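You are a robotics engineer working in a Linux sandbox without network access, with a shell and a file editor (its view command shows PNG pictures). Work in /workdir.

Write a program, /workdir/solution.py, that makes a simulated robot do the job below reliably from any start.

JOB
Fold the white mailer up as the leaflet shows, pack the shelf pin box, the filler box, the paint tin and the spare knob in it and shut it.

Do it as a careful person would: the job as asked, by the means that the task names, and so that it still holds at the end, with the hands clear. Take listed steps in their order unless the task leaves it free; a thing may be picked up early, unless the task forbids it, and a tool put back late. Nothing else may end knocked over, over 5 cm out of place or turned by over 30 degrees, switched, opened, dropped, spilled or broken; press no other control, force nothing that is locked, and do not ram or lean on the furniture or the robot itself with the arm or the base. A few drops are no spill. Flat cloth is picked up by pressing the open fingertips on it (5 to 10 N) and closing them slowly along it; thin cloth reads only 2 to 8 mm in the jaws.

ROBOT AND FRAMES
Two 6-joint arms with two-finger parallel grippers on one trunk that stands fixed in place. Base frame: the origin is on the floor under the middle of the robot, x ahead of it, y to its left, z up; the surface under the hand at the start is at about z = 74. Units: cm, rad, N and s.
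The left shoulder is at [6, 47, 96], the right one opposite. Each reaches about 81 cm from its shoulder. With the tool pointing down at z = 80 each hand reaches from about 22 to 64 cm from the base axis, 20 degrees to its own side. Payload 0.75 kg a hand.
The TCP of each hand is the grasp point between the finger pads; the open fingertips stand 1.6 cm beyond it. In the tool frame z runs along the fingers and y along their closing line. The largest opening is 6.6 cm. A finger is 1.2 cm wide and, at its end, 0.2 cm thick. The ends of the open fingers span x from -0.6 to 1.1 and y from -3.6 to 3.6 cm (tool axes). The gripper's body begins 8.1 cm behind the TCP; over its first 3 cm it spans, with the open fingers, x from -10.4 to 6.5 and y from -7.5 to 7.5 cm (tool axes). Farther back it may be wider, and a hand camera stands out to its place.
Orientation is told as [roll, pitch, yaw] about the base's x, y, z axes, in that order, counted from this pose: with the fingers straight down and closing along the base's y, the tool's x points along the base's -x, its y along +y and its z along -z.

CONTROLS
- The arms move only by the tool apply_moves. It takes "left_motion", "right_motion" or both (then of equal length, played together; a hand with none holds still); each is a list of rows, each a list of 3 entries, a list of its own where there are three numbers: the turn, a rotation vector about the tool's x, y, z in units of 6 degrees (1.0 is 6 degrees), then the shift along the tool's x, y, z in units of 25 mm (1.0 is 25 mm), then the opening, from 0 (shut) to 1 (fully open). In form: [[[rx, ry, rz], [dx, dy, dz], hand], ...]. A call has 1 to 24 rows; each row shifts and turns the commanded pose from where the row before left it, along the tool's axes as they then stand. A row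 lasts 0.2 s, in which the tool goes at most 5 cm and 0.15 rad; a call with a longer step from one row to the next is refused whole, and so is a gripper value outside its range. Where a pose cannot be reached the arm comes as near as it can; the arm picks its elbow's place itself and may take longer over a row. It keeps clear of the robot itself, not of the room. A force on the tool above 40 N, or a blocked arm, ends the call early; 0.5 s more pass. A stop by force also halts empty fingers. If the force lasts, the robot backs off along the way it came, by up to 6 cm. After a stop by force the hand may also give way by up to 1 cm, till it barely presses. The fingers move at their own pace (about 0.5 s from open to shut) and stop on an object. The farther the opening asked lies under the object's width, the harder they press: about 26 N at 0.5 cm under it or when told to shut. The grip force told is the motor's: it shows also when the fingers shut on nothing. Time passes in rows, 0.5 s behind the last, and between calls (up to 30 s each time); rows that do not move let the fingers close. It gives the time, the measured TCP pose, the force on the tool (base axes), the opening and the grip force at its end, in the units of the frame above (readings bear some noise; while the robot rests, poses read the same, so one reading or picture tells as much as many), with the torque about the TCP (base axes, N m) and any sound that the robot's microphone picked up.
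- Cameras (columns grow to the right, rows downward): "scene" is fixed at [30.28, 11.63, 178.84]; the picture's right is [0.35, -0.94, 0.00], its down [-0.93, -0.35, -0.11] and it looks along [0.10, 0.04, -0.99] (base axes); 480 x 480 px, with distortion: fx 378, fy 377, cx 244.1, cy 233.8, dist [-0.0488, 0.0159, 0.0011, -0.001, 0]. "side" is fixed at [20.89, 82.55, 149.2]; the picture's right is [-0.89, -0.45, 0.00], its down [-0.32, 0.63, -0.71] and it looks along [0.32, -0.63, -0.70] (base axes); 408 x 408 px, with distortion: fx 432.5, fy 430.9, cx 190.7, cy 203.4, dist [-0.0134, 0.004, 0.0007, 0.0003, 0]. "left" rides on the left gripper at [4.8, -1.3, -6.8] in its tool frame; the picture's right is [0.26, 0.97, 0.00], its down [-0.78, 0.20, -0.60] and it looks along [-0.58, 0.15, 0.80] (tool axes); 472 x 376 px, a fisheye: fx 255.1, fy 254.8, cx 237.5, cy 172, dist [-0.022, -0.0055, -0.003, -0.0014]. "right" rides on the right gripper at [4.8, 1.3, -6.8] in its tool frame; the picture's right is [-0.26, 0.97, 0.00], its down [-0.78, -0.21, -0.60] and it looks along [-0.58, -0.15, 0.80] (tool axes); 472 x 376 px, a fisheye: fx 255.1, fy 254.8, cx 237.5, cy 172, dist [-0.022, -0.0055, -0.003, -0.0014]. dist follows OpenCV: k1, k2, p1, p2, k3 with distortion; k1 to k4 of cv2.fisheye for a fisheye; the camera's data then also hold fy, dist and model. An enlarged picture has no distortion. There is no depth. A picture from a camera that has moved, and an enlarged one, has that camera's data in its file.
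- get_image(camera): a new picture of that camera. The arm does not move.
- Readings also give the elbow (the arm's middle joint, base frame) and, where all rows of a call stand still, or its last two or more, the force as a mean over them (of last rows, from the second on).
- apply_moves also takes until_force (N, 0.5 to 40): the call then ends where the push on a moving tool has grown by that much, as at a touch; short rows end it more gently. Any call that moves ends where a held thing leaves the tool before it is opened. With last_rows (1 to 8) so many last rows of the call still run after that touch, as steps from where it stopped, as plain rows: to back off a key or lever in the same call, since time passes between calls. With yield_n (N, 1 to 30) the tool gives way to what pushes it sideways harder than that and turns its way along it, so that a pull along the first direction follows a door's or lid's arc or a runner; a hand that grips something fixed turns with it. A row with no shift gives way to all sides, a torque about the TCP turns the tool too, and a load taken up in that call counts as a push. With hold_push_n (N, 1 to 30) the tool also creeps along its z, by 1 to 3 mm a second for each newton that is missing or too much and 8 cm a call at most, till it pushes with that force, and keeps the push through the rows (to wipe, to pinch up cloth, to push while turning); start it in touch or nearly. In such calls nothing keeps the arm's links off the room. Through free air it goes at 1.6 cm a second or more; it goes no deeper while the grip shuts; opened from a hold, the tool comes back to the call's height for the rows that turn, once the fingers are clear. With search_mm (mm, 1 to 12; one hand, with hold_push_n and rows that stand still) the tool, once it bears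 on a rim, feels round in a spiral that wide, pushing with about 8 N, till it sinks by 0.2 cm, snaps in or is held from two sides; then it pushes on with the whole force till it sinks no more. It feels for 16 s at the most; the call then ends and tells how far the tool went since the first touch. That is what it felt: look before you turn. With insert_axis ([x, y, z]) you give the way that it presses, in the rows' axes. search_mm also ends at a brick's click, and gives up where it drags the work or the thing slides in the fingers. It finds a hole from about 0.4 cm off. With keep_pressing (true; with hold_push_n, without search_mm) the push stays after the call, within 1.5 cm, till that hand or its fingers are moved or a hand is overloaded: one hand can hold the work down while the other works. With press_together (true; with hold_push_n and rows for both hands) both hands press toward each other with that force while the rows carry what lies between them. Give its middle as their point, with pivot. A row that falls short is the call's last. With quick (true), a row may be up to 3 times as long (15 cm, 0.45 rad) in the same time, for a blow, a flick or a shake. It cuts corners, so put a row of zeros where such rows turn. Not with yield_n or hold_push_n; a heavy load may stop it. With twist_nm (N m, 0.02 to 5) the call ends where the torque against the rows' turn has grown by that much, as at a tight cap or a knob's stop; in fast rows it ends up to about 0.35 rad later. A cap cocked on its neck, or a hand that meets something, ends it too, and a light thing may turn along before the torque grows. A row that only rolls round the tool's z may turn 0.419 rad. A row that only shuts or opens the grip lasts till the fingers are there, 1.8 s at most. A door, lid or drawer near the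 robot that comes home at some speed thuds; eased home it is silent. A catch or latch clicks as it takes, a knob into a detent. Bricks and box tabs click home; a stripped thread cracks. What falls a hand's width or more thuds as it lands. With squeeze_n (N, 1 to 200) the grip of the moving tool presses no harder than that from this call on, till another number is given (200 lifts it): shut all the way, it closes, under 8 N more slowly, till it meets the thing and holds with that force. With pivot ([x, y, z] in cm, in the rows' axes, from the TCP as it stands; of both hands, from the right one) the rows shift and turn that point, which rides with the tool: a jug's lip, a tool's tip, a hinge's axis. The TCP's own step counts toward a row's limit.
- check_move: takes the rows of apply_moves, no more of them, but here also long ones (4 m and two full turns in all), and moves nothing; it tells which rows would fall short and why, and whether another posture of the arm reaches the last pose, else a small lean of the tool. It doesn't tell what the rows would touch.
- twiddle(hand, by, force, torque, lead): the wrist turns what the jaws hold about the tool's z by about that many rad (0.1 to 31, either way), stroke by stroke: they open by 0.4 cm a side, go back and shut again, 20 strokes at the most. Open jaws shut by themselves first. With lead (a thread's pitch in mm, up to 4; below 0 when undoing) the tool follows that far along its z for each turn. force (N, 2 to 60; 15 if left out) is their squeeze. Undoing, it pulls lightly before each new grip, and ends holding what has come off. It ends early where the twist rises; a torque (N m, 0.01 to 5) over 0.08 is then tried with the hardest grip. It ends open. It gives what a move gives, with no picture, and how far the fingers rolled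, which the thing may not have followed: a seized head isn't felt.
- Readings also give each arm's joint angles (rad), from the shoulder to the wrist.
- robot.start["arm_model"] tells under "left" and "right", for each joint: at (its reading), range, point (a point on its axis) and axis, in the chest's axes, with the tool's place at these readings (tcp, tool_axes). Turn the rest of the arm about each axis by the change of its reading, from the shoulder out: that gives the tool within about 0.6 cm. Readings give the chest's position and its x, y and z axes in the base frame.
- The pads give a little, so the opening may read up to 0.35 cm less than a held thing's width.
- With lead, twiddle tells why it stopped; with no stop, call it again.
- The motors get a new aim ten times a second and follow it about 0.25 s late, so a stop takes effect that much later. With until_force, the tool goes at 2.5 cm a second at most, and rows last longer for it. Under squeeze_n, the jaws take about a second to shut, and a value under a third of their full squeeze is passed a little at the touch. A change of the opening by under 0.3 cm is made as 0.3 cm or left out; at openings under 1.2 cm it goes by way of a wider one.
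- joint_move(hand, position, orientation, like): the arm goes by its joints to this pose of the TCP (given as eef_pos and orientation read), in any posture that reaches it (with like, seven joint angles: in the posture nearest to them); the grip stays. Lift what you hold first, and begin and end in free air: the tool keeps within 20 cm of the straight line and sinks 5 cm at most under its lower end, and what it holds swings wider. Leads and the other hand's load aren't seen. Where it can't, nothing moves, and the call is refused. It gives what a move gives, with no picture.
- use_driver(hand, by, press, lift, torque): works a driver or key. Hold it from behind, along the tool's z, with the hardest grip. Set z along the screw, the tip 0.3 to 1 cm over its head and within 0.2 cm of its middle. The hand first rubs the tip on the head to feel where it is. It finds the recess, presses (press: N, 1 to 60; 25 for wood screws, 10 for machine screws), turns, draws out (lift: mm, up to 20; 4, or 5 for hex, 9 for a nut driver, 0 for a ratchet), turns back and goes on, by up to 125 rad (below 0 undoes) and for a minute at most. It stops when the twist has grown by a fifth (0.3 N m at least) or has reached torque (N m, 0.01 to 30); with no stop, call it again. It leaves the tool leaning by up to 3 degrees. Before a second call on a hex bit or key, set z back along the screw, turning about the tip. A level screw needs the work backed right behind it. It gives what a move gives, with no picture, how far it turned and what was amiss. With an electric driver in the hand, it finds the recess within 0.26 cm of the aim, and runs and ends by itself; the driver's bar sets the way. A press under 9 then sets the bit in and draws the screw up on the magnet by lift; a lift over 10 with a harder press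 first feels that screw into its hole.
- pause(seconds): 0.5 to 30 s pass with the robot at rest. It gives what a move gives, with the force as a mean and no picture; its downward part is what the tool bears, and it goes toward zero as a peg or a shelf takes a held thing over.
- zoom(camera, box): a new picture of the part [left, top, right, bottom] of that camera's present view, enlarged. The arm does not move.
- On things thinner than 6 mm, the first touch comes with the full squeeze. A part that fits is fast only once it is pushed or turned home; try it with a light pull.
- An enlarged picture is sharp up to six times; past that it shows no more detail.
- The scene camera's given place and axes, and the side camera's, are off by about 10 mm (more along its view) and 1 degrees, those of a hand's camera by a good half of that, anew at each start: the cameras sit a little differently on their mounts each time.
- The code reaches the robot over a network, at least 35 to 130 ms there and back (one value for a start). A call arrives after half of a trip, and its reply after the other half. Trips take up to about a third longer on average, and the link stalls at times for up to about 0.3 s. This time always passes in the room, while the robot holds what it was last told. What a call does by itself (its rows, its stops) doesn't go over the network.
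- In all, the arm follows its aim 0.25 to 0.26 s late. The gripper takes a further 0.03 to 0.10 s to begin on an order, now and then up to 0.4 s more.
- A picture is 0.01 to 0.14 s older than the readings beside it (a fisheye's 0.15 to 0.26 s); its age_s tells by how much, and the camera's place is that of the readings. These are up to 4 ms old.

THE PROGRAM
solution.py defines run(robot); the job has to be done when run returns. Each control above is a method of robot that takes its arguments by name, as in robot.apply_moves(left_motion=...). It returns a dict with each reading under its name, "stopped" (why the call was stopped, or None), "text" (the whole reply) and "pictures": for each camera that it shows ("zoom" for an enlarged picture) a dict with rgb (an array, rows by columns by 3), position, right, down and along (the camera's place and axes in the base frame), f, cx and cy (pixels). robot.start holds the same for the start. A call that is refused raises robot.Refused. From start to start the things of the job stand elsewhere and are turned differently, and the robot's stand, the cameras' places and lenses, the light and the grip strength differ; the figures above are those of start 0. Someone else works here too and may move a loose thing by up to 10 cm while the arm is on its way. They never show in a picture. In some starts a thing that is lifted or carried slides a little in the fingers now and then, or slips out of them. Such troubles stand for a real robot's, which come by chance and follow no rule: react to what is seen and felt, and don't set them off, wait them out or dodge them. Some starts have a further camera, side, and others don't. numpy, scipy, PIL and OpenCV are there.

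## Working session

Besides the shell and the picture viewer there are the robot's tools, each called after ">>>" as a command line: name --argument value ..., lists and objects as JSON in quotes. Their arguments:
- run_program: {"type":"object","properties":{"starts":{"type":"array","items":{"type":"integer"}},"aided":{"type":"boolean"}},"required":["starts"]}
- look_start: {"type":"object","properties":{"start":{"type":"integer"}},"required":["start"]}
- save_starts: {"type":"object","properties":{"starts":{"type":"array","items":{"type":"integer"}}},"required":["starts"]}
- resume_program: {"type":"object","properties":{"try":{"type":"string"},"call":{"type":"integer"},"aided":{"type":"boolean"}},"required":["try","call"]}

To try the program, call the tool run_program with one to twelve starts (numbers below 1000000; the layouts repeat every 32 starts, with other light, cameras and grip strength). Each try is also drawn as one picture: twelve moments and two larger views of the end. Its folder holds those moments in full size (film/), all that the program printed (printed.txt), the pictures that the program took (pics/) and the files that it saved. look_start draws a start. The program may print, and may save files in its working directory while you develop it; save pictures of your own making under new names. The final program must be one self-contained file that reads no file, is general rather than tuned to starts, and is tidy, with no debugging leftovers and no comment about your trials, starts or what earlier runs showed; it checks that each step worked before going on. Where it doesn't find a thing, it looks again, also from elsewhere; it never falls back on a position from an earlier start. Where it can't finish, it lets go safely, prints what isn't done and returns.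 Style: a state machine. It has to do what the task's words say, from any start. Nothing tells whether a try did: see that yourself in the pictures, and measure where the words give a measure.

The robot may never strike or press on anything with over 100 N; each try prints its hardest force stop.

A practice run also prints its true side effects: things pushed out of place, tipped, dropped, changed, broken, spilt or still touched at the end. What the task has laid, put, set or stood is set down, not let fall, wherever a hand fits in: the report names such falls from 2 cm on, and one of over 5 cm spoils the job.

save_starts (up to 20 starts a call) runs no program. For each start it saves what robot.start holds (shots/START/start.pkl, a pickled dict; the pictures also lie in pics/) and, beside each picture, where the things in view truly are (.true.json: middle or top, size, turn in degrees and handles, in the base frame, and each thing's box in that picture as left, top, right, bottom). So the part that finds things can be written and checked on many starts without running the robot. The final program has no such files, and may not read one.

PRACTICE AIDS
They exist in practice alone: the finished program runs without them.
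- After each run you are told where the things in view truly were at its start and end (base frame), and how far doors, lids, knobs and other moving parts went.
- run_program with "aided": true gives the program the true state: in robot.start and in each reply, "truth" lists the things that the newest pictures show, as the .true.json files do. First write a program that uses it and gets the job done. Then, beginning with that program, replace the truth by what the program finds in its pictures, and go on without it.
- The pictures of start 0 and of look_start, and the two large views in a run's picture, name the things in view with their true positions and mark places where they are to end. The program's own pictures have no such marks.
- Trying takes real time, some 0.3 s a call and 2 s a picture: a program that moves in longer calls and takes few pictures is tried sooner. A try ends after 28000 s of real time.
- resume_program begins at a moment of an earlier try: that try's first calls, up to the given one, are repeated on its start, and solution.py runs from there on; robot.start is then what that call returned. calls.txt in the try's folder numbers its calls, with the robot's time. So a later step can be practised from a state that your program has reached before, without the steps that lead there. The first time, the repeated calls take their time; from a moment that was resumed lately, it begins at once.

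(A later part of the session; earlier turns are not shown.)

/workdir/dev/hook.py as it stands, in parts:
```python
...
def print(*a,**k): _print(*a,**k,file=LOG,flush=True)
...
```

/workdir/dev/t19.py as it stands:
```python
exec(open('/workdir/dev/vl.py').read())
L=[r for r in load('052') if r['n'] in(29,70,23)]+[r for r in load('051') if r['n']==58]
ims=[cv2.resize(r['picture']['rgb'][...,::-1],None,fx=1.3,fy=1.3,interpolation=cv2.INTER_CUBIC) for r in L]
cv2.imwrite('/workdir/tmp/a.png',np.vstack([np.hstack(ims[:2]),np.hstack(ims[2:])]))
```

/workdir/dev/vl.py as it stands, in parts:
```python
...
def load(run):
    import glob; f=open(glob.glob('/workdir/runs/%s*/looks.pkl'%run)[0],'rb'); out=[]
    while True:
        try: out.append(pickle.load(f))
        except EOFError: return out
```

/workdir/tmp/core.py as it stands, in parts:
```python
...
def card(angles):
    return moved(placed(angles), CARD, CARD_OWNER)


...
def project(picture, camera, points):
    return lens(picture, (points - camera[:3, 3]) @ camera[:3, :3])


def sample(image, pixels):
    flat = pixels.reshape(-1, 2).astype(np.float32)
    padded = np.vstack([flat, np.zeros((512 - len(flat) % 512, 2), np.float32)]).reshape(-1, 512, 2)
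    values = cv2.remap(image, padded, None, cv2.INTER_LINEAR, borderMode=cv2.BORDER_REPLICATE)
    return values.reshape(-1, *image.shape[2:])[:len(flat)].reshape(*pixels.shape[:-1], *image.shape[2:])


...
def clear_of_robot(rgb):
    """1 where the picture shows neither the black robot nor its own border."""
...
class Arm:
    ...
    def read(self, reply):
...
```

```bash
cd /workdir; cat src/70_fold.py dev/hook.py dev/e2.py dev/b.sh dev/r.sh dev/lg.sh dev/vl.py dev/ed.py dev/fake.py dev/state.py
```

```text
# ---------------------------------------------------------------- folding

class Folder(Hands):

    def pry_strokes(self, angles, name, length, places, brushed=()):
        """One fingertip presses behind a crease while the other lifts the panel's edge off the table."""
        panel, strokes, leans = PANELS[name], [], (0, 0, 10, 20, 30, 40)
        for place in places:
            heel = np.where(panel.out, panel.crease - (OPEN - length) * .68 * panel.out, [place, place, 2 * HALF + .07])
            flat = about(heel, -2.8 * DEG * panel.axis) @ aimed(heel + panel.out * OPEN / 2, -EZ, panel.out)
            shapes = [{**angles, name: lean} for lean in leans]
            for T in both_ways(flat):
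                poses = [shift(z=3 * (k == 0)) @ about(heel, panel.axis * lean * DEG) @ T for k, lean in enumerate(leans)]
                strokes.append(Stroke(poses, OPEN, shapes, (name, panel.parent, *brushed), name=name, rests=[heel, heel + 7 * panel.out]))
        return strokes

    def land(self, arm, T, out):
        """Sets the fingertips down with a firm push, again until they stand where they should."""
        for _ in range(3):
            self.trace(arm, [shift(z=1.2) @ T], push=0)
            self.trace(arm, [T], push=7, speed=.3)
            arm.follow([arm.aim], push=np.clip(arm.push + .6 * (20 - arm.force[2]), 0, 12))
            servo = wrap(arm.links() - arm.aim)
            self.look(arm)
            miss = gap_between(T, self.box.hand(arm))
            print('    miss out %.2f along %.2f z %.2f tilt %.1f F %s push %.0f' % (miss[:3] @ out, miss[:3] @ np.cross(out, EZ), miss[2], miss[3:] @ np.cross(out, EZ) / DEG, arm.force.round(), arm.push))
            if -.35 < miss[:3] @ out < .85 and np.linalg.norm(miss[:2]) < 1.1 and miss[2] < .17:
                return
            arm.bias += .3 * servo

    def pry(self, stroke):
        arm, panel, box = self.left, PANELS[stroke.name], self.box
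        before = box.angles[stroke.name]
        self.reach(arm, stroke)
        self.land(arm, stroke.poses[1], panel.out)
        arm.leaning = True
        arm.jaws(2.6, 12, 5)
        T = arm.aimed_pose()
        heel = apply(T, [[0, -arm.gap / 2 * np.sign(stroke.poses[1, :3, 1] @ panel.out), 0]])[0]
        axis = box.frame[:3, :3] @ panel.axis
        arm.trace([shift(z=.15 * np.sin(a)) @ about(heel, axis * a) @ T for a in np.r_[2, np.linspace(6, 38, 7)] * DEG])
        arm.wait(2)
        self.note('lifted', snap=False)
        arm.push, arm.leaning = 0., False
        T = arm.aimed_pose()
        arm.trace([shift(z=z) @ T for z in (.5, 1, 1.5)] + [shift(z=3) @ T @ shift(z=-2)], [2.6, 2.6, OPEN, OPEN])
        box.disturb(1, 4)
        box.expect({stroke.name: max(before + 6, 12)}, 9)
        self.look(arm)

    def bend_strokes(self, name, grips, names, there, back, rest, gap, **details):
        """Pinches a panel, takes creases through the angles there and eases them back to where they will rest."""
        there, back = through(names, there), through(names, there[-1:] + back)
        return [pinch_stroke(self.box.angles, name, way, there + back, gap, peak=2 + len(there), rest=dict(zip(names, rest)), **details)
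                for grip in grips for way in both_ways(grip)]

    def bend(self, stroke, push=6):
        arm, box = self.left, self.box
        self.pinch(arm, stroke)
        self.note('pinched', snap=False)
        self.trace(arm, stroke.poses[2:stroke.peak], 0, push=push)
        arm.wait(6)
        self.note('peak')
        self.trace(arm, stroke.poses[stroke.peak:], 0, push=push / 2)
        self.let_go(arm, stroke.gaps[0])
        box.disturb(1, 5)
        box.expect(stroke.rest, 8)
        self.look(arm)

    def wall_strokes(self, wall, n, top=151):
        """Stands a wall up by its raised ear: first half way, then well past upright, with the ear flattened."""
        ear, sx, sy = wall + ' ear ' + n, SIGN[n], PANELS[wall].out[1]
        now, raised = self.box.angles[wall], self.box.angles[ear]
        if now < 30:
            grips = [on_panel(ear, (sx * 11.3, sy * 8.5), slanted(sx, sy, slant)) for slant in (60, 70)]
            return self.bend_strokes(ear, grips, [wall, ear], [(now, 52), (now + 10, 54), (70, 54)], [(38, 40)], (41, 31), 5.8)
        steep = wall == 'front' and self.box.angles['back'] < 30
        ways = [(10.2, 9.3, 0), (10.2, 9.3, 15), (10.8, 9.4, 30)] if steep else [(11.2, 9.4, 40), (11.8, 9.1, 40), (11.4, 9.3, 50)]
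        there = [(max(now, 48), min(raised, 14)), (max(now, 65) + 5, 5), (max(now + 10, 92), 2), (126, 0), (top, -16)]
        grips = [on_panel(ear, (sx * x, sy * y), slanted(sx, sy, slant)) for x, y, slant in ways]
        return self.bend_strokes(ear, grips, [wall, ear], there, [(126, 0), (88, 3)], (sprung_back(top - 4), 3), 5)

    def holds(self, n, high=False):
        """How the right hand can hold the mailer at the end opposite to side n: by the flap or, high, by the top."""
        sx = -SIGN[n]
        if high:
            turns = [leaning(lean, 90 - 90 * sx, 0) for lean in (72, 78)]
            return np.array([pose(R, (sx * 8.49, 0, 6.1) - R @ FLANK) for R in turns])
        return np.array([pose(leaning(lean, 90 - 90 * sx + aside, 0), (sx * x, 0, 2 * HALF + .5 * np.sin(lean * DEG)))
                         for x in (12.5, 18.5) for lean in (20, 33, 45) for aside in (0, -25, 25)])

    def ear_strokes(self, angles, wall, n):
        """Pushes an ear round, well past square."""
        ear, sx, sy = wall + ' ear ' + n, SIGN[n], PANELS[wall].out[1]
        now = angles[wall]
        path = through([ear, wall], [(angles[ear], now), (angles[ear] + 25, now + 4), (110, now + 2), (153, now - 2)], 9)
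        shapes, turned = [{**angles, **step} for step in path], np.array([step[ear] for step in path])
        ways = ([((20, -90), (32, 10), 180), ((30, -50), (32, 10), -45), ((40, -50), (32, 10), 135)] if wall == 'front' else
                [((48, azimuth), (35, -65), roll) for azimuth in (-30, -15) for roll in (-45, 45)])
        return [push_stroke(ear, (sx * 12.2, sy * 7.3), shapes, turning(first, last, roll, sx, turned / 153),
                            max((turned < 80).sum() - 1, 0), rest={ear: 88, wall: now - 4}, holds=self.holds(n))
                for first, last, roll in ways]

    def sweep(self, stroke):
        arm, box = self.left, self.box
        self.reach(arm, stroke)
        self.trace(arm, stroke.poses[:stroke.peak], 0, speed=1.5)
        arm.wait(5)
        self.note('peak')
        self.trace(arm, stroke.poses[stroke.peak:], 0)
        box.disturb(.5, 3)
        box.expect(stroke.rest, 8)
        self.look(arm)

    def tilt_strokes(self, angles, n):
        """Tips the mailer by its front wall onto a side's flap, which the table then creases."""
        sx, outer, strokes = SIGN[n], PANELS['outer ' + n], []
        tilts = np.r_[np.linspace(0, 50, 8), np.linspace(43, 0, 7)] * DEG
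        for slant in (0, -20):
            for grip in both_ways(on_panel('front', (sx * 3, -8.8), slanted(sx, -1, slant))):
                stroke = pinch_stroke(angles, 'front', grip, [{'front': 91}] * len(tilts), 4, peak=10, rest={'outer ' + n: 23, 'front': 84})
                stroke.poses[2:] = np.array([about(outer.crease, -outer.axis * tilt) for tilt in tilts]) @ stroke.poses[2:]
                strokes.append(stroke)
        return strokes

    def side_turns(self, n, shapes):
        """For both ways round of the hand: where along the side it works, and its turns, upright at the end."""
        turned = [shape['outer ' + n] + shape['top ' + n] + shape['inner ' + n] for shape in shapes]
        return [(y, [spin(0, np.interp(now, (110, 160), (0, aslant)) * DEG)
                     @ leaning(np.interp(now, (105, 175), (38, 0)), 90 - 90 * SIGN[n], roll * SIGN[n]) for now in turned])
                for roll, y, aslant in ((-90, -1.9, 0), (90, -3.2, 15))]

    def roll_strokes(self, angles, n):
        """The inner finger wipes the wall's top over the ears and takes the inner wall down; the outer one backs it."""
        sx, names = SIGN[n], ['outer ' + n, 'top ' + n, 'inner ' + n]
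        angles = {**angles, 'front': 90, 'back': 89}
        start = [angles[name] for name in names]
        path = through(names + ['at'], [(*start, 19.5), (max(start[0], 55), start[1] + 4, start[2] + 4, 18.6), (90, start[1] + 8, start[2] + 8, 17.8),
                                        (90, 88, min(start[2] + 14, 72), 18), (90, 90, max(start[2], 55), 18.6), (90, 90, 74, 18.9)], 5)
        shapes, strokes = [{**angles, **step} for step in path], []
        for y, turns in self.side_turns(n, shapes):
            poses, gaps = [], []
            for shape, R in zip(shapes, turns):
                T, now = bearing(names[2], (sx * shape['at'], y), shape, R), sum(shape[name] for name in names)
                T[2, 3] = max(T[2, 3], .8)
                gaps.append(np.clip(np.interp(now, (150, 185, 225), (7.6, 11, 9.05)) - sx * T[0, 3], 0, OPEN))
                poses.append(T @ shift(y=gaps[-1] / 2 * np.sign(sx * R[0, 1])))
            strokes.append(Stroke([shift(3.5 * sx, 0, 2) @ poses[0], shift(x=1.5 * sx) @ poses[0], *poses], [0, 0] + gaps, [angles] * 2 + shapes,
                                  names + ['front ear ' + n, 'back ear ' + n], name=names[2], holds=self.holds(n, True)))
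        return strokes

    def roll(self, stroke):
        arm, box = self.left, self.box
        far = 'LR'[stroke.name[-1] == 'L']
        self.release()
        self.travel(arm, box.frame @ shift(stroke.poses[-1, 0, 3] * .7, -1, 13) @ stroke.poses[-1], OPEN, stroke.wrist)
        self.look(arm)
        self.hold(stroke)
        for _ in range(5):
            self.look(arm)
            if box.angles['outer ' + far] > 80 or box.angles['front'] > 86 and 85.5 < box.angles['back'] < 89.5:
                break
            self.draw_walls(far, {'front': 90.5, 'back': 87.5})
        else:
            raise Trouble('the walls do not stand upright')
        self.travel(arm, box.frame @ stroke.poses[0], 0, stroke.wrist)
        for part in np.array_split(np.arange(len(stroke.poses)), 8):
            self.trace(arm, stroke.poses[part], stroke.gaps[part], speed=.7)
            self.note('roll ' + '/'.join('%.0f' % stroke.shapes[part[-1]][k] for k in stroke.touch[:3]))
        self.click(stroke)

    def click(self, stroke):
        """Squeezes the inner wall's foot against the outer wall, so that its tabs slide over the slots, and pushes them in."""
        arm, box, sx = self.left, self.box, SIGN[stroke.name[-1]]
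        R = spin(1, -3 * sx * DEG) @ stroke.poses[-1, :3, :3]
        y, arm.clicks = stroke.poses[-1, 1, 3], 0
        self.trace(arm, [pose(R, (sx * 7.5, y, 1))], 3.4, speed=.4)
        self.note('low')
        self.trace(arm, [pose(R, (sx * 8.5, y, 1.1))], .9, speed=.15, squeeze_n=40)
        arm.jaws(0, 40, 6)
        self.note('squeezed')
        if not arm.clicks:
            arm.jaws(0, 7, 4)
            self.trace(arm, [pose(R, (sx * 8.5, y, .6))], push=12, speed=.1)
            self.note('pushed')
        self.let_go(arm, 3, 7)
        self.release()
        box.disturb(.6, 3)
        box.expect({**dict(zip(stroke.touch, (90, 83, 97, 90, 90))), 'front': 89, 'back': 89}, 3)
        self.overview(arm)


# ======== dev hook
import pickle, os
np.set_printoptions(precision=2,suppress=True,linewidth=200)
TN={'front':'front wall','back':'back wall','lid':'lid','tuck':'tuck flap'}
for s_,w_ in(('L','left'),('R','right')):
    TN.update({'front ear '+s_:w_+' front ear','back ear '+s_:w_+' back ear','wing '+s_:w_+' lid wing','outer '+s_:w_+' outer wall','top '+s_:w_+' wall top','inner '+s_:w_+' inner wall'})
SN={k:''.join(w[0] for w in k.split()) if ' ' in k else k[0].upper() for k in TN}
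_print=print; LOG=open('log.txt','w')
def print(*a,**k): _print(*a,**k,file=LOG,flush=True)
class Spy:
    def __init__(s,r):
        s.r=r; s.start=r.start; s.Refused=r.Refused; s.truth={}; s.fresh=set(); s.t=0; s.n=0; s.fake=getattr(r,'fake',0) is True; s.take(r.start)
        if 'left_eef_pos' not in s.start: s.start=s.pause(seconds=.5)
    def take(s,r):
        s.t=r.get('time',s.t)
        if r.get('truth'): s.fresh={t['name'] for t in r['truth']}
        for t in r.get('truth',[]): s.truth[t['name']]=t
        if 'short' in r.get('text',''): print('  TEXT',r['text'][:300])
        for w in re.findall(r'(?im)^.*(?:sound|click|heard|thud).*$',r.get('text','')): print('  SOUND',s.n,w[:150])
        return r
    def __getattr__(s,k):
        def f(**a): s.n+=1; return s.take(getattr(s.r,k)(**a))
        return f
    def angles(s): return {k:s.truth['white mailer '+v]['now'] for k,v in TN.items() if 'white mailer '+v in s.truth}
    def spot(s): t=s.truth['white mailer']; return np.array([*t['centre'][:2],t['yaw']*DEG])
    def say(s):
        if 'white mailer' not in s.truth: return ''
        t=s.truth['white mailer']
        return 'TRUE %s %.0f%s '%(t['centre'],t['yaw'],' tilt %d'%t['tilt'] if t['tilt'] else '')+' '.join('%s=%.0f%s'%(SN[k],v,'' if 'white mailer '+TN[k] in s.fresh else '?') for k,v in s.angles().items() if abs(v)>1.5)
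IMS=[]
def keep(im,tag=''):
    im=cv2.resize(np.ascontiguousarray(im[...,::-1]),(300,int(300*im.shape[0]/im.shape[1])),interpolation=cv2.INTER_AREA); im=np.vstack([im,np.zeros((300-im.shape[0],300,3),np.uint8)])
    cv2.putText(im,'%d %s'%(len(IMS),tag),(3,14),0,.5,(0,0,255),1); IMS.append(im); k=(len(IMS)-1)//16; L=IMS[16*k:]
    cv2.imwrite('m%s.png'%(k or ''),np.vstack([np.hstack((L+[L[0]*0]*3)[i:i+4]) for i in range(0,len(L),4)]))
def drawn(P,f):
    im=P['rgb'].copy()
    for u,g in zip(f['pixels'],f['good']) if f else (): cv2.circle(im,tuple(int(v+.5) for v in u),1,(0,200,0) if g>.2 else (255,0,0),-1)
    return im
OPT=dict(truth=True,looks=False,snap=True,say=True)
_fit,_look=Tracker.fit,Tracker.look
def fit_(s,arm,P):
    s.was=s.frame; a,f=_fit(s,arm,P); s.last=(P,f); s.args=dict(picture=P,camera=a.camera,pivot=a.pivot,angles=dict(a.angles),spread=a.spread); return a,f
DUMP=open('looks.pkl','wb')
def look_(s,arm,wide=False):
    r=arm.robot
    if r.fake: s.slide=np.zeros(3); s.angles={k:(r.r.pried if v==12 else v) for k,v in s.angles.items()}; return True
    ok=_look(s,arm,wide); P,f=s.last
    if OPT['looks'] or not ok: keep(drawn(P,f),'look %d'%r.n)
    T={k:v for k,v in r.angles().items() if 'white mailer '+TN[k] in r.fresh}
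    if OPT['say'] or not ok: print('  look%d%s %s %.2f/%d est %s %.0f'%(r.n,arm.side[0],'' if ok else 'FAIL',f['share'] if f else 0,f['good'].sum() if f else 0,s.x[:2].round(1),wrap(s.x[2])/DEG),' '.join('%s=%.0f'%(SN[k],v) for k,v in s.angles.items() if (abs(v-T.get(k,v))>3 if T else abs(v)>1.5)),r.say())
    rec=dict(s.args,truth=T,n=r.n,side=arm.side,frame=s.was,spot=r.spot() if 'white mailer' in r.fresh else None)
    if OPT['truth'] and T:
        bad=any(abs(s.angles[k]-v)>6 for k,v in T.items()); s.expect(T,1.5)
        if not ok or bad:
            if not ok and 'white mailer' in r.fresh: s.disturb(.8,2,r.spot())
            pic=arm.picture; arm.picture=lambda:P; s.least=.4; ok=_look(s,arm); s.least=.55; del arm.picture; print('    with truth',ok,'%.2f'%(s.last[1] or {'share':0})['share']); s.expect(T,1.5); ok=True
    pickle.dump(rec,DUMP); DUMP.flush(); save()
    return ok
Tracker.fit,Tracker.look=fit_,look_
def note(s,tag,cam='side',half=60,arm=None,at=(0,0,3),snap=True):
    r=s.robot; arm=arm or s.left
    if r.fake: return
    if OPT['snap'] and snap:
        P=r.start['pictures'].get(cam) if 'pictures' in r.start else None
        P=s.cams.get(cam) or s.cams['scene']; cam=cam if cam in s.cams else 'scene'
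        u,v=np.clip(project(P,camera_pose(P),(arm.pose()[:3,3]*.6+apply(s.box.frame,[at])[0]*.4)[None])[0],half,P['rgb'].shape[0]-half)
        keep(r.zoom(camera=cam,box=[int(x) for x in(u-half,v-half,u+half,v+half)])['pictures']['zoom']['rgb'],tag)
    else: r.get_image(camera=arm.side)
    print('  %s@%d gap %.2f Fz %.0f'%(tag,r.n,arm.gap,arm.force[2]),r.say()); save()
Hands.note=note
_drag=Hands.drag
def drag_(s,handle,back,cell,start):
    print('drag by',handle.name,'to',SPOTS[cell]/[1,1,DEG]); _drag(s,handle,back,cell,start)
Hands.drag=drag_
JOB=[]; SAVED=open('states.pkl','wb'); ROOMS=[]
def save():
    if not JOB or JOB[0].robot.fake: return
    j=JOB[0]; drop=lambda o,*k:{a:b for a,b in o.__dict__.items() if a not in k}
    if j.room is not None and not(ROOMS and ROOMS[-1] is j.room): ROOMS.append(j.room); pickle.dump(('room',j.room.__dict__),SAVED)
    pickle.dump((j.robot.n,dict(j=drop(j,'robot','arms','left','right','box','room','cams'),box=drop(j.box,'arms','last','args'),arms={k:drop(a,'robot','picture') for k,a in j.arms.items()},
        cams={k:{**c,'rgb':np.zeros(c['rgb'].shape[:2]+(0,))} for k,c in j.cams.items()},truth=j.robot.truth)),SAVED); SAVED.flush()
def begin(robot,cls):
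    r=Spy(robot); j=cls(r); j.cams={}; JOB.append(j)
    if 'STATE' in globals():
        import zlib,base64; room,S=pickle.loads(zlib.decompress(base64.b64decode(STATE)))
        j.__dict__.update(S['j']); j.box.__dict__.update(S['box']); j.cams=S['cams']; r.truth=S['truth']; j.room=Room.__new__(Room); j.room.__dict__.update(room)
        for k,a in j.arms.items():
            a.__dict__.update(S['arms'][k])
            if r.fake: r.r.p[k]=apply(a.command,[-TIP])[0]; r.r.R[k]=a.command[:3,:3]; r.r.st[k+'_joint angles']=list(np.insert(a.q,2,0))
        print('restored',r.say()); return j
    for a in j.arms.values():
        a.resync()
        if a.gap<6.4: a.jaws(OPEN)
        a.mount=find_mount(a.picture(),a.side,a.gap)
    for c in('side','scene'):
        try: j.cams[c]=r.get_image(camera=c)['pictures'][c]
        except r.Refused: pass
    r.get_image(camera='left'); j.box.expect({k:v for k,v in r.angles().items() if v>1.5},2); print('begin',r.say())
    if r.fake: j.box.x[:3]=r.spot(); P=j.cams['scene']; v=TopView(P,camera_pose(P)); flat=dict.fromkeys(NAMES[1:],0.); j.room=Room(v,v.find(v.white,faces(flat),np.array([46,28]),32,np.arange(-180,180,5)*DEG)[0],flat); j.park(j.right); j.overview(j.left)
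    elif max(j.box.angles.values())>1.5: j.survey(r.spot(),9,r.spot()[2]+np.arange(-5,6,5)*DEG)
    else: j.survey(np.array([46,28]),32,np.arange(-180,180,5)*DEG)
    return j
def guarded(j,names,f):
    try: f()
    except Trouble as t:
        print('TROUBLE',t); j.note('trouble'); j.back_off(j.left); j.box.disturb(3,10); j.box.expect({k:j.box.angles[k] for k in names},25); j.overview(j.left)
def walls(j):
    A=lambda k:j.box.angles[k]
    for wall in('front','back'):
        for k in range(9):
            if A(wall)>82.5 or k and A(wall)>74 or wall=='back' and A('back')>60 and A('back ear R')>50: break
            n=max('LR',key=lambda n:A(wall+' ear '+n)); ear=wall+' ear '+n
            def f():
                if A(ear)<20 and A(wall)<30:
                    S=[s for m in(n if A(ear)>3 else 'LR') for s in j.pry_strokes(j.box.angles,wall+' ear '+m,5.05,(7.8*PANELS[wall].out[1],))]
                    s=j.choose(S); print('pry',s.name); j.pry(s)
                else: s=j.choose(j.wall_strokes(wall,n)); print('bend',ear,s.wrist); j.bend(s)
            guarded(j,(wall,ear),f)
        else: raise SystemExit('wall failed')
def later(j,n,k=3):
    def f():
        A=j.box.angles; C={**A,'front':85,'back':85,'back ear '+n:88,'front ear '+n:88}
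        G=[lambda:j.roll_strokes({**C,'outer '+n:23},n),lambda:j.tilt_strokes(C,n),lambda:j.ear_strokes({**A,'back ear '+n:88},'front',n)]
        return [g() for g in G[:k]]
    return f
def ears(j,n):
    for wall in('back','front'):
        ear=wall+' ear '+n
        for k in range(3):
            A=j.box.angles
            if A[ear]>73: break
            def f():
                s=j.choose(j.ear_strokes(A,wall,n),later(j,n)); print('ear',ear,s.wrist); j.sweep(s)
            guarded(j,(wall,ear),f)
        else: raise SystemExit('ear failed')
def side(j,n):
    N=[k+' '+n for k in('outer','top','inner')]
    for k in range(3):
        A=j.box.angles
        if A[N[0]]>12: break
        def f(): s=j.choose(j.tilt_strokes(A,n),later(j,n,1)); print('tilt',s.wrist); j.bend(s,0)
        guarded(j,N,f)
    else: raise SystemExit('tilt failed')
    s=j.choose(j.roll_strokes(j.box.angles,n)); print('roll',s.wrist); j.roll(s)
def run(robot):
    j=begin(robot,Folder)
    side(j,'R')
# usage: b.sh EXP START [lines]
cd /workdir; cat src/[1-8]*.py > tmp/core.py; cat tmp/core.py dev/hook.py dev/$1.py > solution.py; python dev/fake.py $2 2>&1 | tail -8; tail -${3:-12} tmp/log.txt
# usage: r.sh EXP RUN n [lines] ; needs "BASE=" in that run's solution.py if it was itself resumed
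cd /workdir; cat src/[1-8]*.py > tmp/core.py; python dev/state.py $2 $3 > tmp/st.py; cat tmp/core.py dev/hook.py tmp/st.py dev/$1.py > solution.py; python dev/fake.py 29 2>&1 | tail -8; tail -${4:-12} tmp/log.txt | cut -c1-200
# usage: lg.sh RUN [from-line] [n]
cat /workdir/runs/$1*/log.txt | tail -n +${2:-1} | head -${3:-70} | sed -E 's/est \[[^]]*\] -?[0-9]+//; s/, 74\.[0-9]\]/]/; s/ [A-Za-z]+=-?[0-9]+\?//g; s/  */ /g; s/TRUE/|/' | cut -c1-170
import pickle,sys
exec(open('/workdir/tmp/core.py').read())
np.set_printoptions(precision=2,suppress=True,linewidth=200)
def load(run):
    import glob; f=open(glob.glob('/workdir/runs/%s*/looks.pkl'%run)[0],'rb'); out=[]
    while True:
        try: out.append(pickle.load(f))
        except EOFError: return out
def sub(f,a,b,c=1):
    f='/workdir/'+f; s=open(f).read(); assert a in s,(f,a); open(f,'w').write(s.replace(a,b,c))
def cut(f,a,b,new):
    f='/workdir/'+f; s=open(f).read(); i=s.index(a); j=s.index(b,i) if b else len(s); open(f,'w').write(s[:i]+new+s[j:])
K,M,V,A,R,P,H,F,HK='src/10_kin.py src/20_model.py src/30_vision.py src/40_arm.py src/45_room.py src/50_plan.py src/60_hands.py src/70_fold.py dev/hook.py'.split()
"""kinematic stand-in, only to catch python errors before a real try"""
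import sys,pickle,json,runpy,os,numpy as np
sys.path.insert(0,'/workdir/dev')
import lib0 as L
class Fake:
    class Refused(Exception): pass
    fake=True; pried=22
    def __init__(s,n):
        s.start=pickle.load(open(f'/workdir/shots/{n}/start.pkl','rb')); T={}
        for c in ('scene','side','left','right'):
            for t in json.load(open(f'/workdir/shots/{n}/pics/000_{c}.true.json'))['things']: T[t['name']]=t
        for t in T.values():
            if 'now' in t: t['now']=json.loads(os.environ.get('NOW','{}')).get(t['name'][13:],0)
            if t['name']=='white mailer' and 'AT' in os.environ: a=json.loads(os.environ['AT']); t['centre']=a[:2]+[74.1]; t['yaw']=a[2]
        s.start['truth']=list(T.values()); s.st=dict(s.start); s.st['pictures']={}
        s.p={h:np.array(s.start[h+'_eef_pos']) for h in('left','right')}; s.R={h:L.rpy(s.start[h+'_orientation']) for h in s.p}; s.n=0
    def out(s):
        s.n+=1
        for h in s.p:
            s.st[h+'_eef_pos']=list(s.p[h]); s.st[h+'_orientation']=list(L.to_rpy(s.R[h])); q=L.ik(h,s.p[h],s.R[h])
            if q is None: print('FAKE unreachable',h,s.p[h])
            elif s.st[h+'_joint angles'][5]>0 and (q[4]>2.19 or q[4]<.08 or abs(q[3])>3.05 or abs(q[5])>3.05 or q[2]>3.1): print('FAKE limit',h,q)
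        return dict(s.st)
    def apply_moves(s,**k):
        for h in s.p:
            rows=k.get(h+'_motion') or []
            assert len(rows)<=24
            for r,d,g in rows:
                assert np.linalg.norm(d)<=2 and np.linalg.norm(r)*6*L.D<=.15 and 0<=g<=1,(r,d,g)
                s.p[h]=s.p[h]+s.R[h]@d*2.5; s.R[h]=s.R[h]@L.rv(np.array(r)*6*L.D); s.st[h+'_opening']=max(.2,g*6.59); s.st['time']+=.2
        return s.out()
    def joint_move(s,hand,position,orientation,like=None): s.st[hand+'_joint angles']=like; s.p[hand]=np.array(position); s.R[hand]=L.rpy(orientation); return s.out()
    def check_move(s,**k): return {"text":"ok","stopped":None}
    def pause(s,seconds): return s.out()
    def get_image(s,camera): return {'pictures':{camera:s.start['pictures'][camera]},'stopped':None}
    def zoom(s,camera,box): return {'pictures':{'zoom':s.start['pictures'][camera]},'stopped':None}
os.chdir('/workdir/tmp'); f=Fake(int(sys.argv[1])); runpy.run_path('/workdir/solution.py')['run'](f); print('FAKE ok',f.n,'calls',f.st['time'])
import sys,glob,pickle,zlib,base64,re
d=glob.glob('/workdir/runs/%s*'%sys.argv[1])[0]; n=int(sys.argv[2]); f=open(d+'/states.pkl','rb')
while True:
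    k,v=pickle.load(f)
    if k=='room': room=v
    elif k==n: break
base=int(re.search(r'BASE=(\d+)',open(d+'/solution.py').read()+'BASE=0').group(1)) if len(sys.argv)<4 else int(sys.argv[3])
print('BASE=%d'%(base+n)); print('STATE=%r'%base64.b64encode(zlib.compress(pickle.dumps((room,v)))).decode())
sys.stderr.write('resume %s call %d\n'%(d.split('/')[-1],base+n))
```

```bash
cd /workdir; cat src/[1-8]*.py > tmp/core.py; nproc; cat > dev/v1.py <<'E'
exec(open('/workdir/dev/vl.py').read())
L=load('052'); print(len(L)); ims=[]
for r in [L[i] for i in (0,3,-4,-1)]:
    P=r['picture']; rgb=P['rgb'].astype(np.float32); cl=clear_of_robot(P['rgb'])
    px=project(P,r['camera'],card(r['truth'] and {**r['angles'],**r['truth']} or r['angles'])); px=px[sample(cl,px)>.99]
    c=sample(rgb,px)+4; ratio=c[:,0]/c[:,2]; print(r['n'],r['side'],np.percentile(ratio,[10,30,50,70,90]))
    r0=np.percentile(ratio,30); X=rgb[...,2]-abs(rgb[...,0]/r0-rgb[...,2])
    ims.append(np.vstack([P['rgb'][...,::-1],np.repeat(np.clip(X,0,255).astype(np.uint8)[...,None],3,2)]))
cv2.imwrite('/workdir/tmp/a.png',np.hstack(ims))
E
python dev/v1.py; for r in runs/0[45]*; do ls -la $r/looks.pkl 2>/dev/null | awk '{print $5,$9}'; done
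```

```text
2
8
3 left [1.27 1.34 1.36 1.39 1.83]
23 left [1.31 1.34 1.36 1.38 1.71]
25 left [1.28 1.32 1.33 1.35 1.4 ]
70 left [1.28 1.32 1.36 1.49 1.89]
9083969 runs/040_start29/looks.pkl
5343274 runs/041_start29/looks.pkl
22442722 runs/042_start29/looks.pkl
10152574 runs/043_start29/looks.pkl
11755389 runs/044_start29/looks.pkl
1602920 runs/045_start29/looks.pkl
1602986 runs/046_start29/looks.pkl
1602986 runs/047_start29/looks.pkl
8549344 runs/048_start29/looks.pkl
6946148 runs/049_start29/looks.pkl
4808873 runs/050_start29/looks.pkl
4274542 runs/051_start29/looks.pkl
4274504 runs/052_start29/looks.pkl
```

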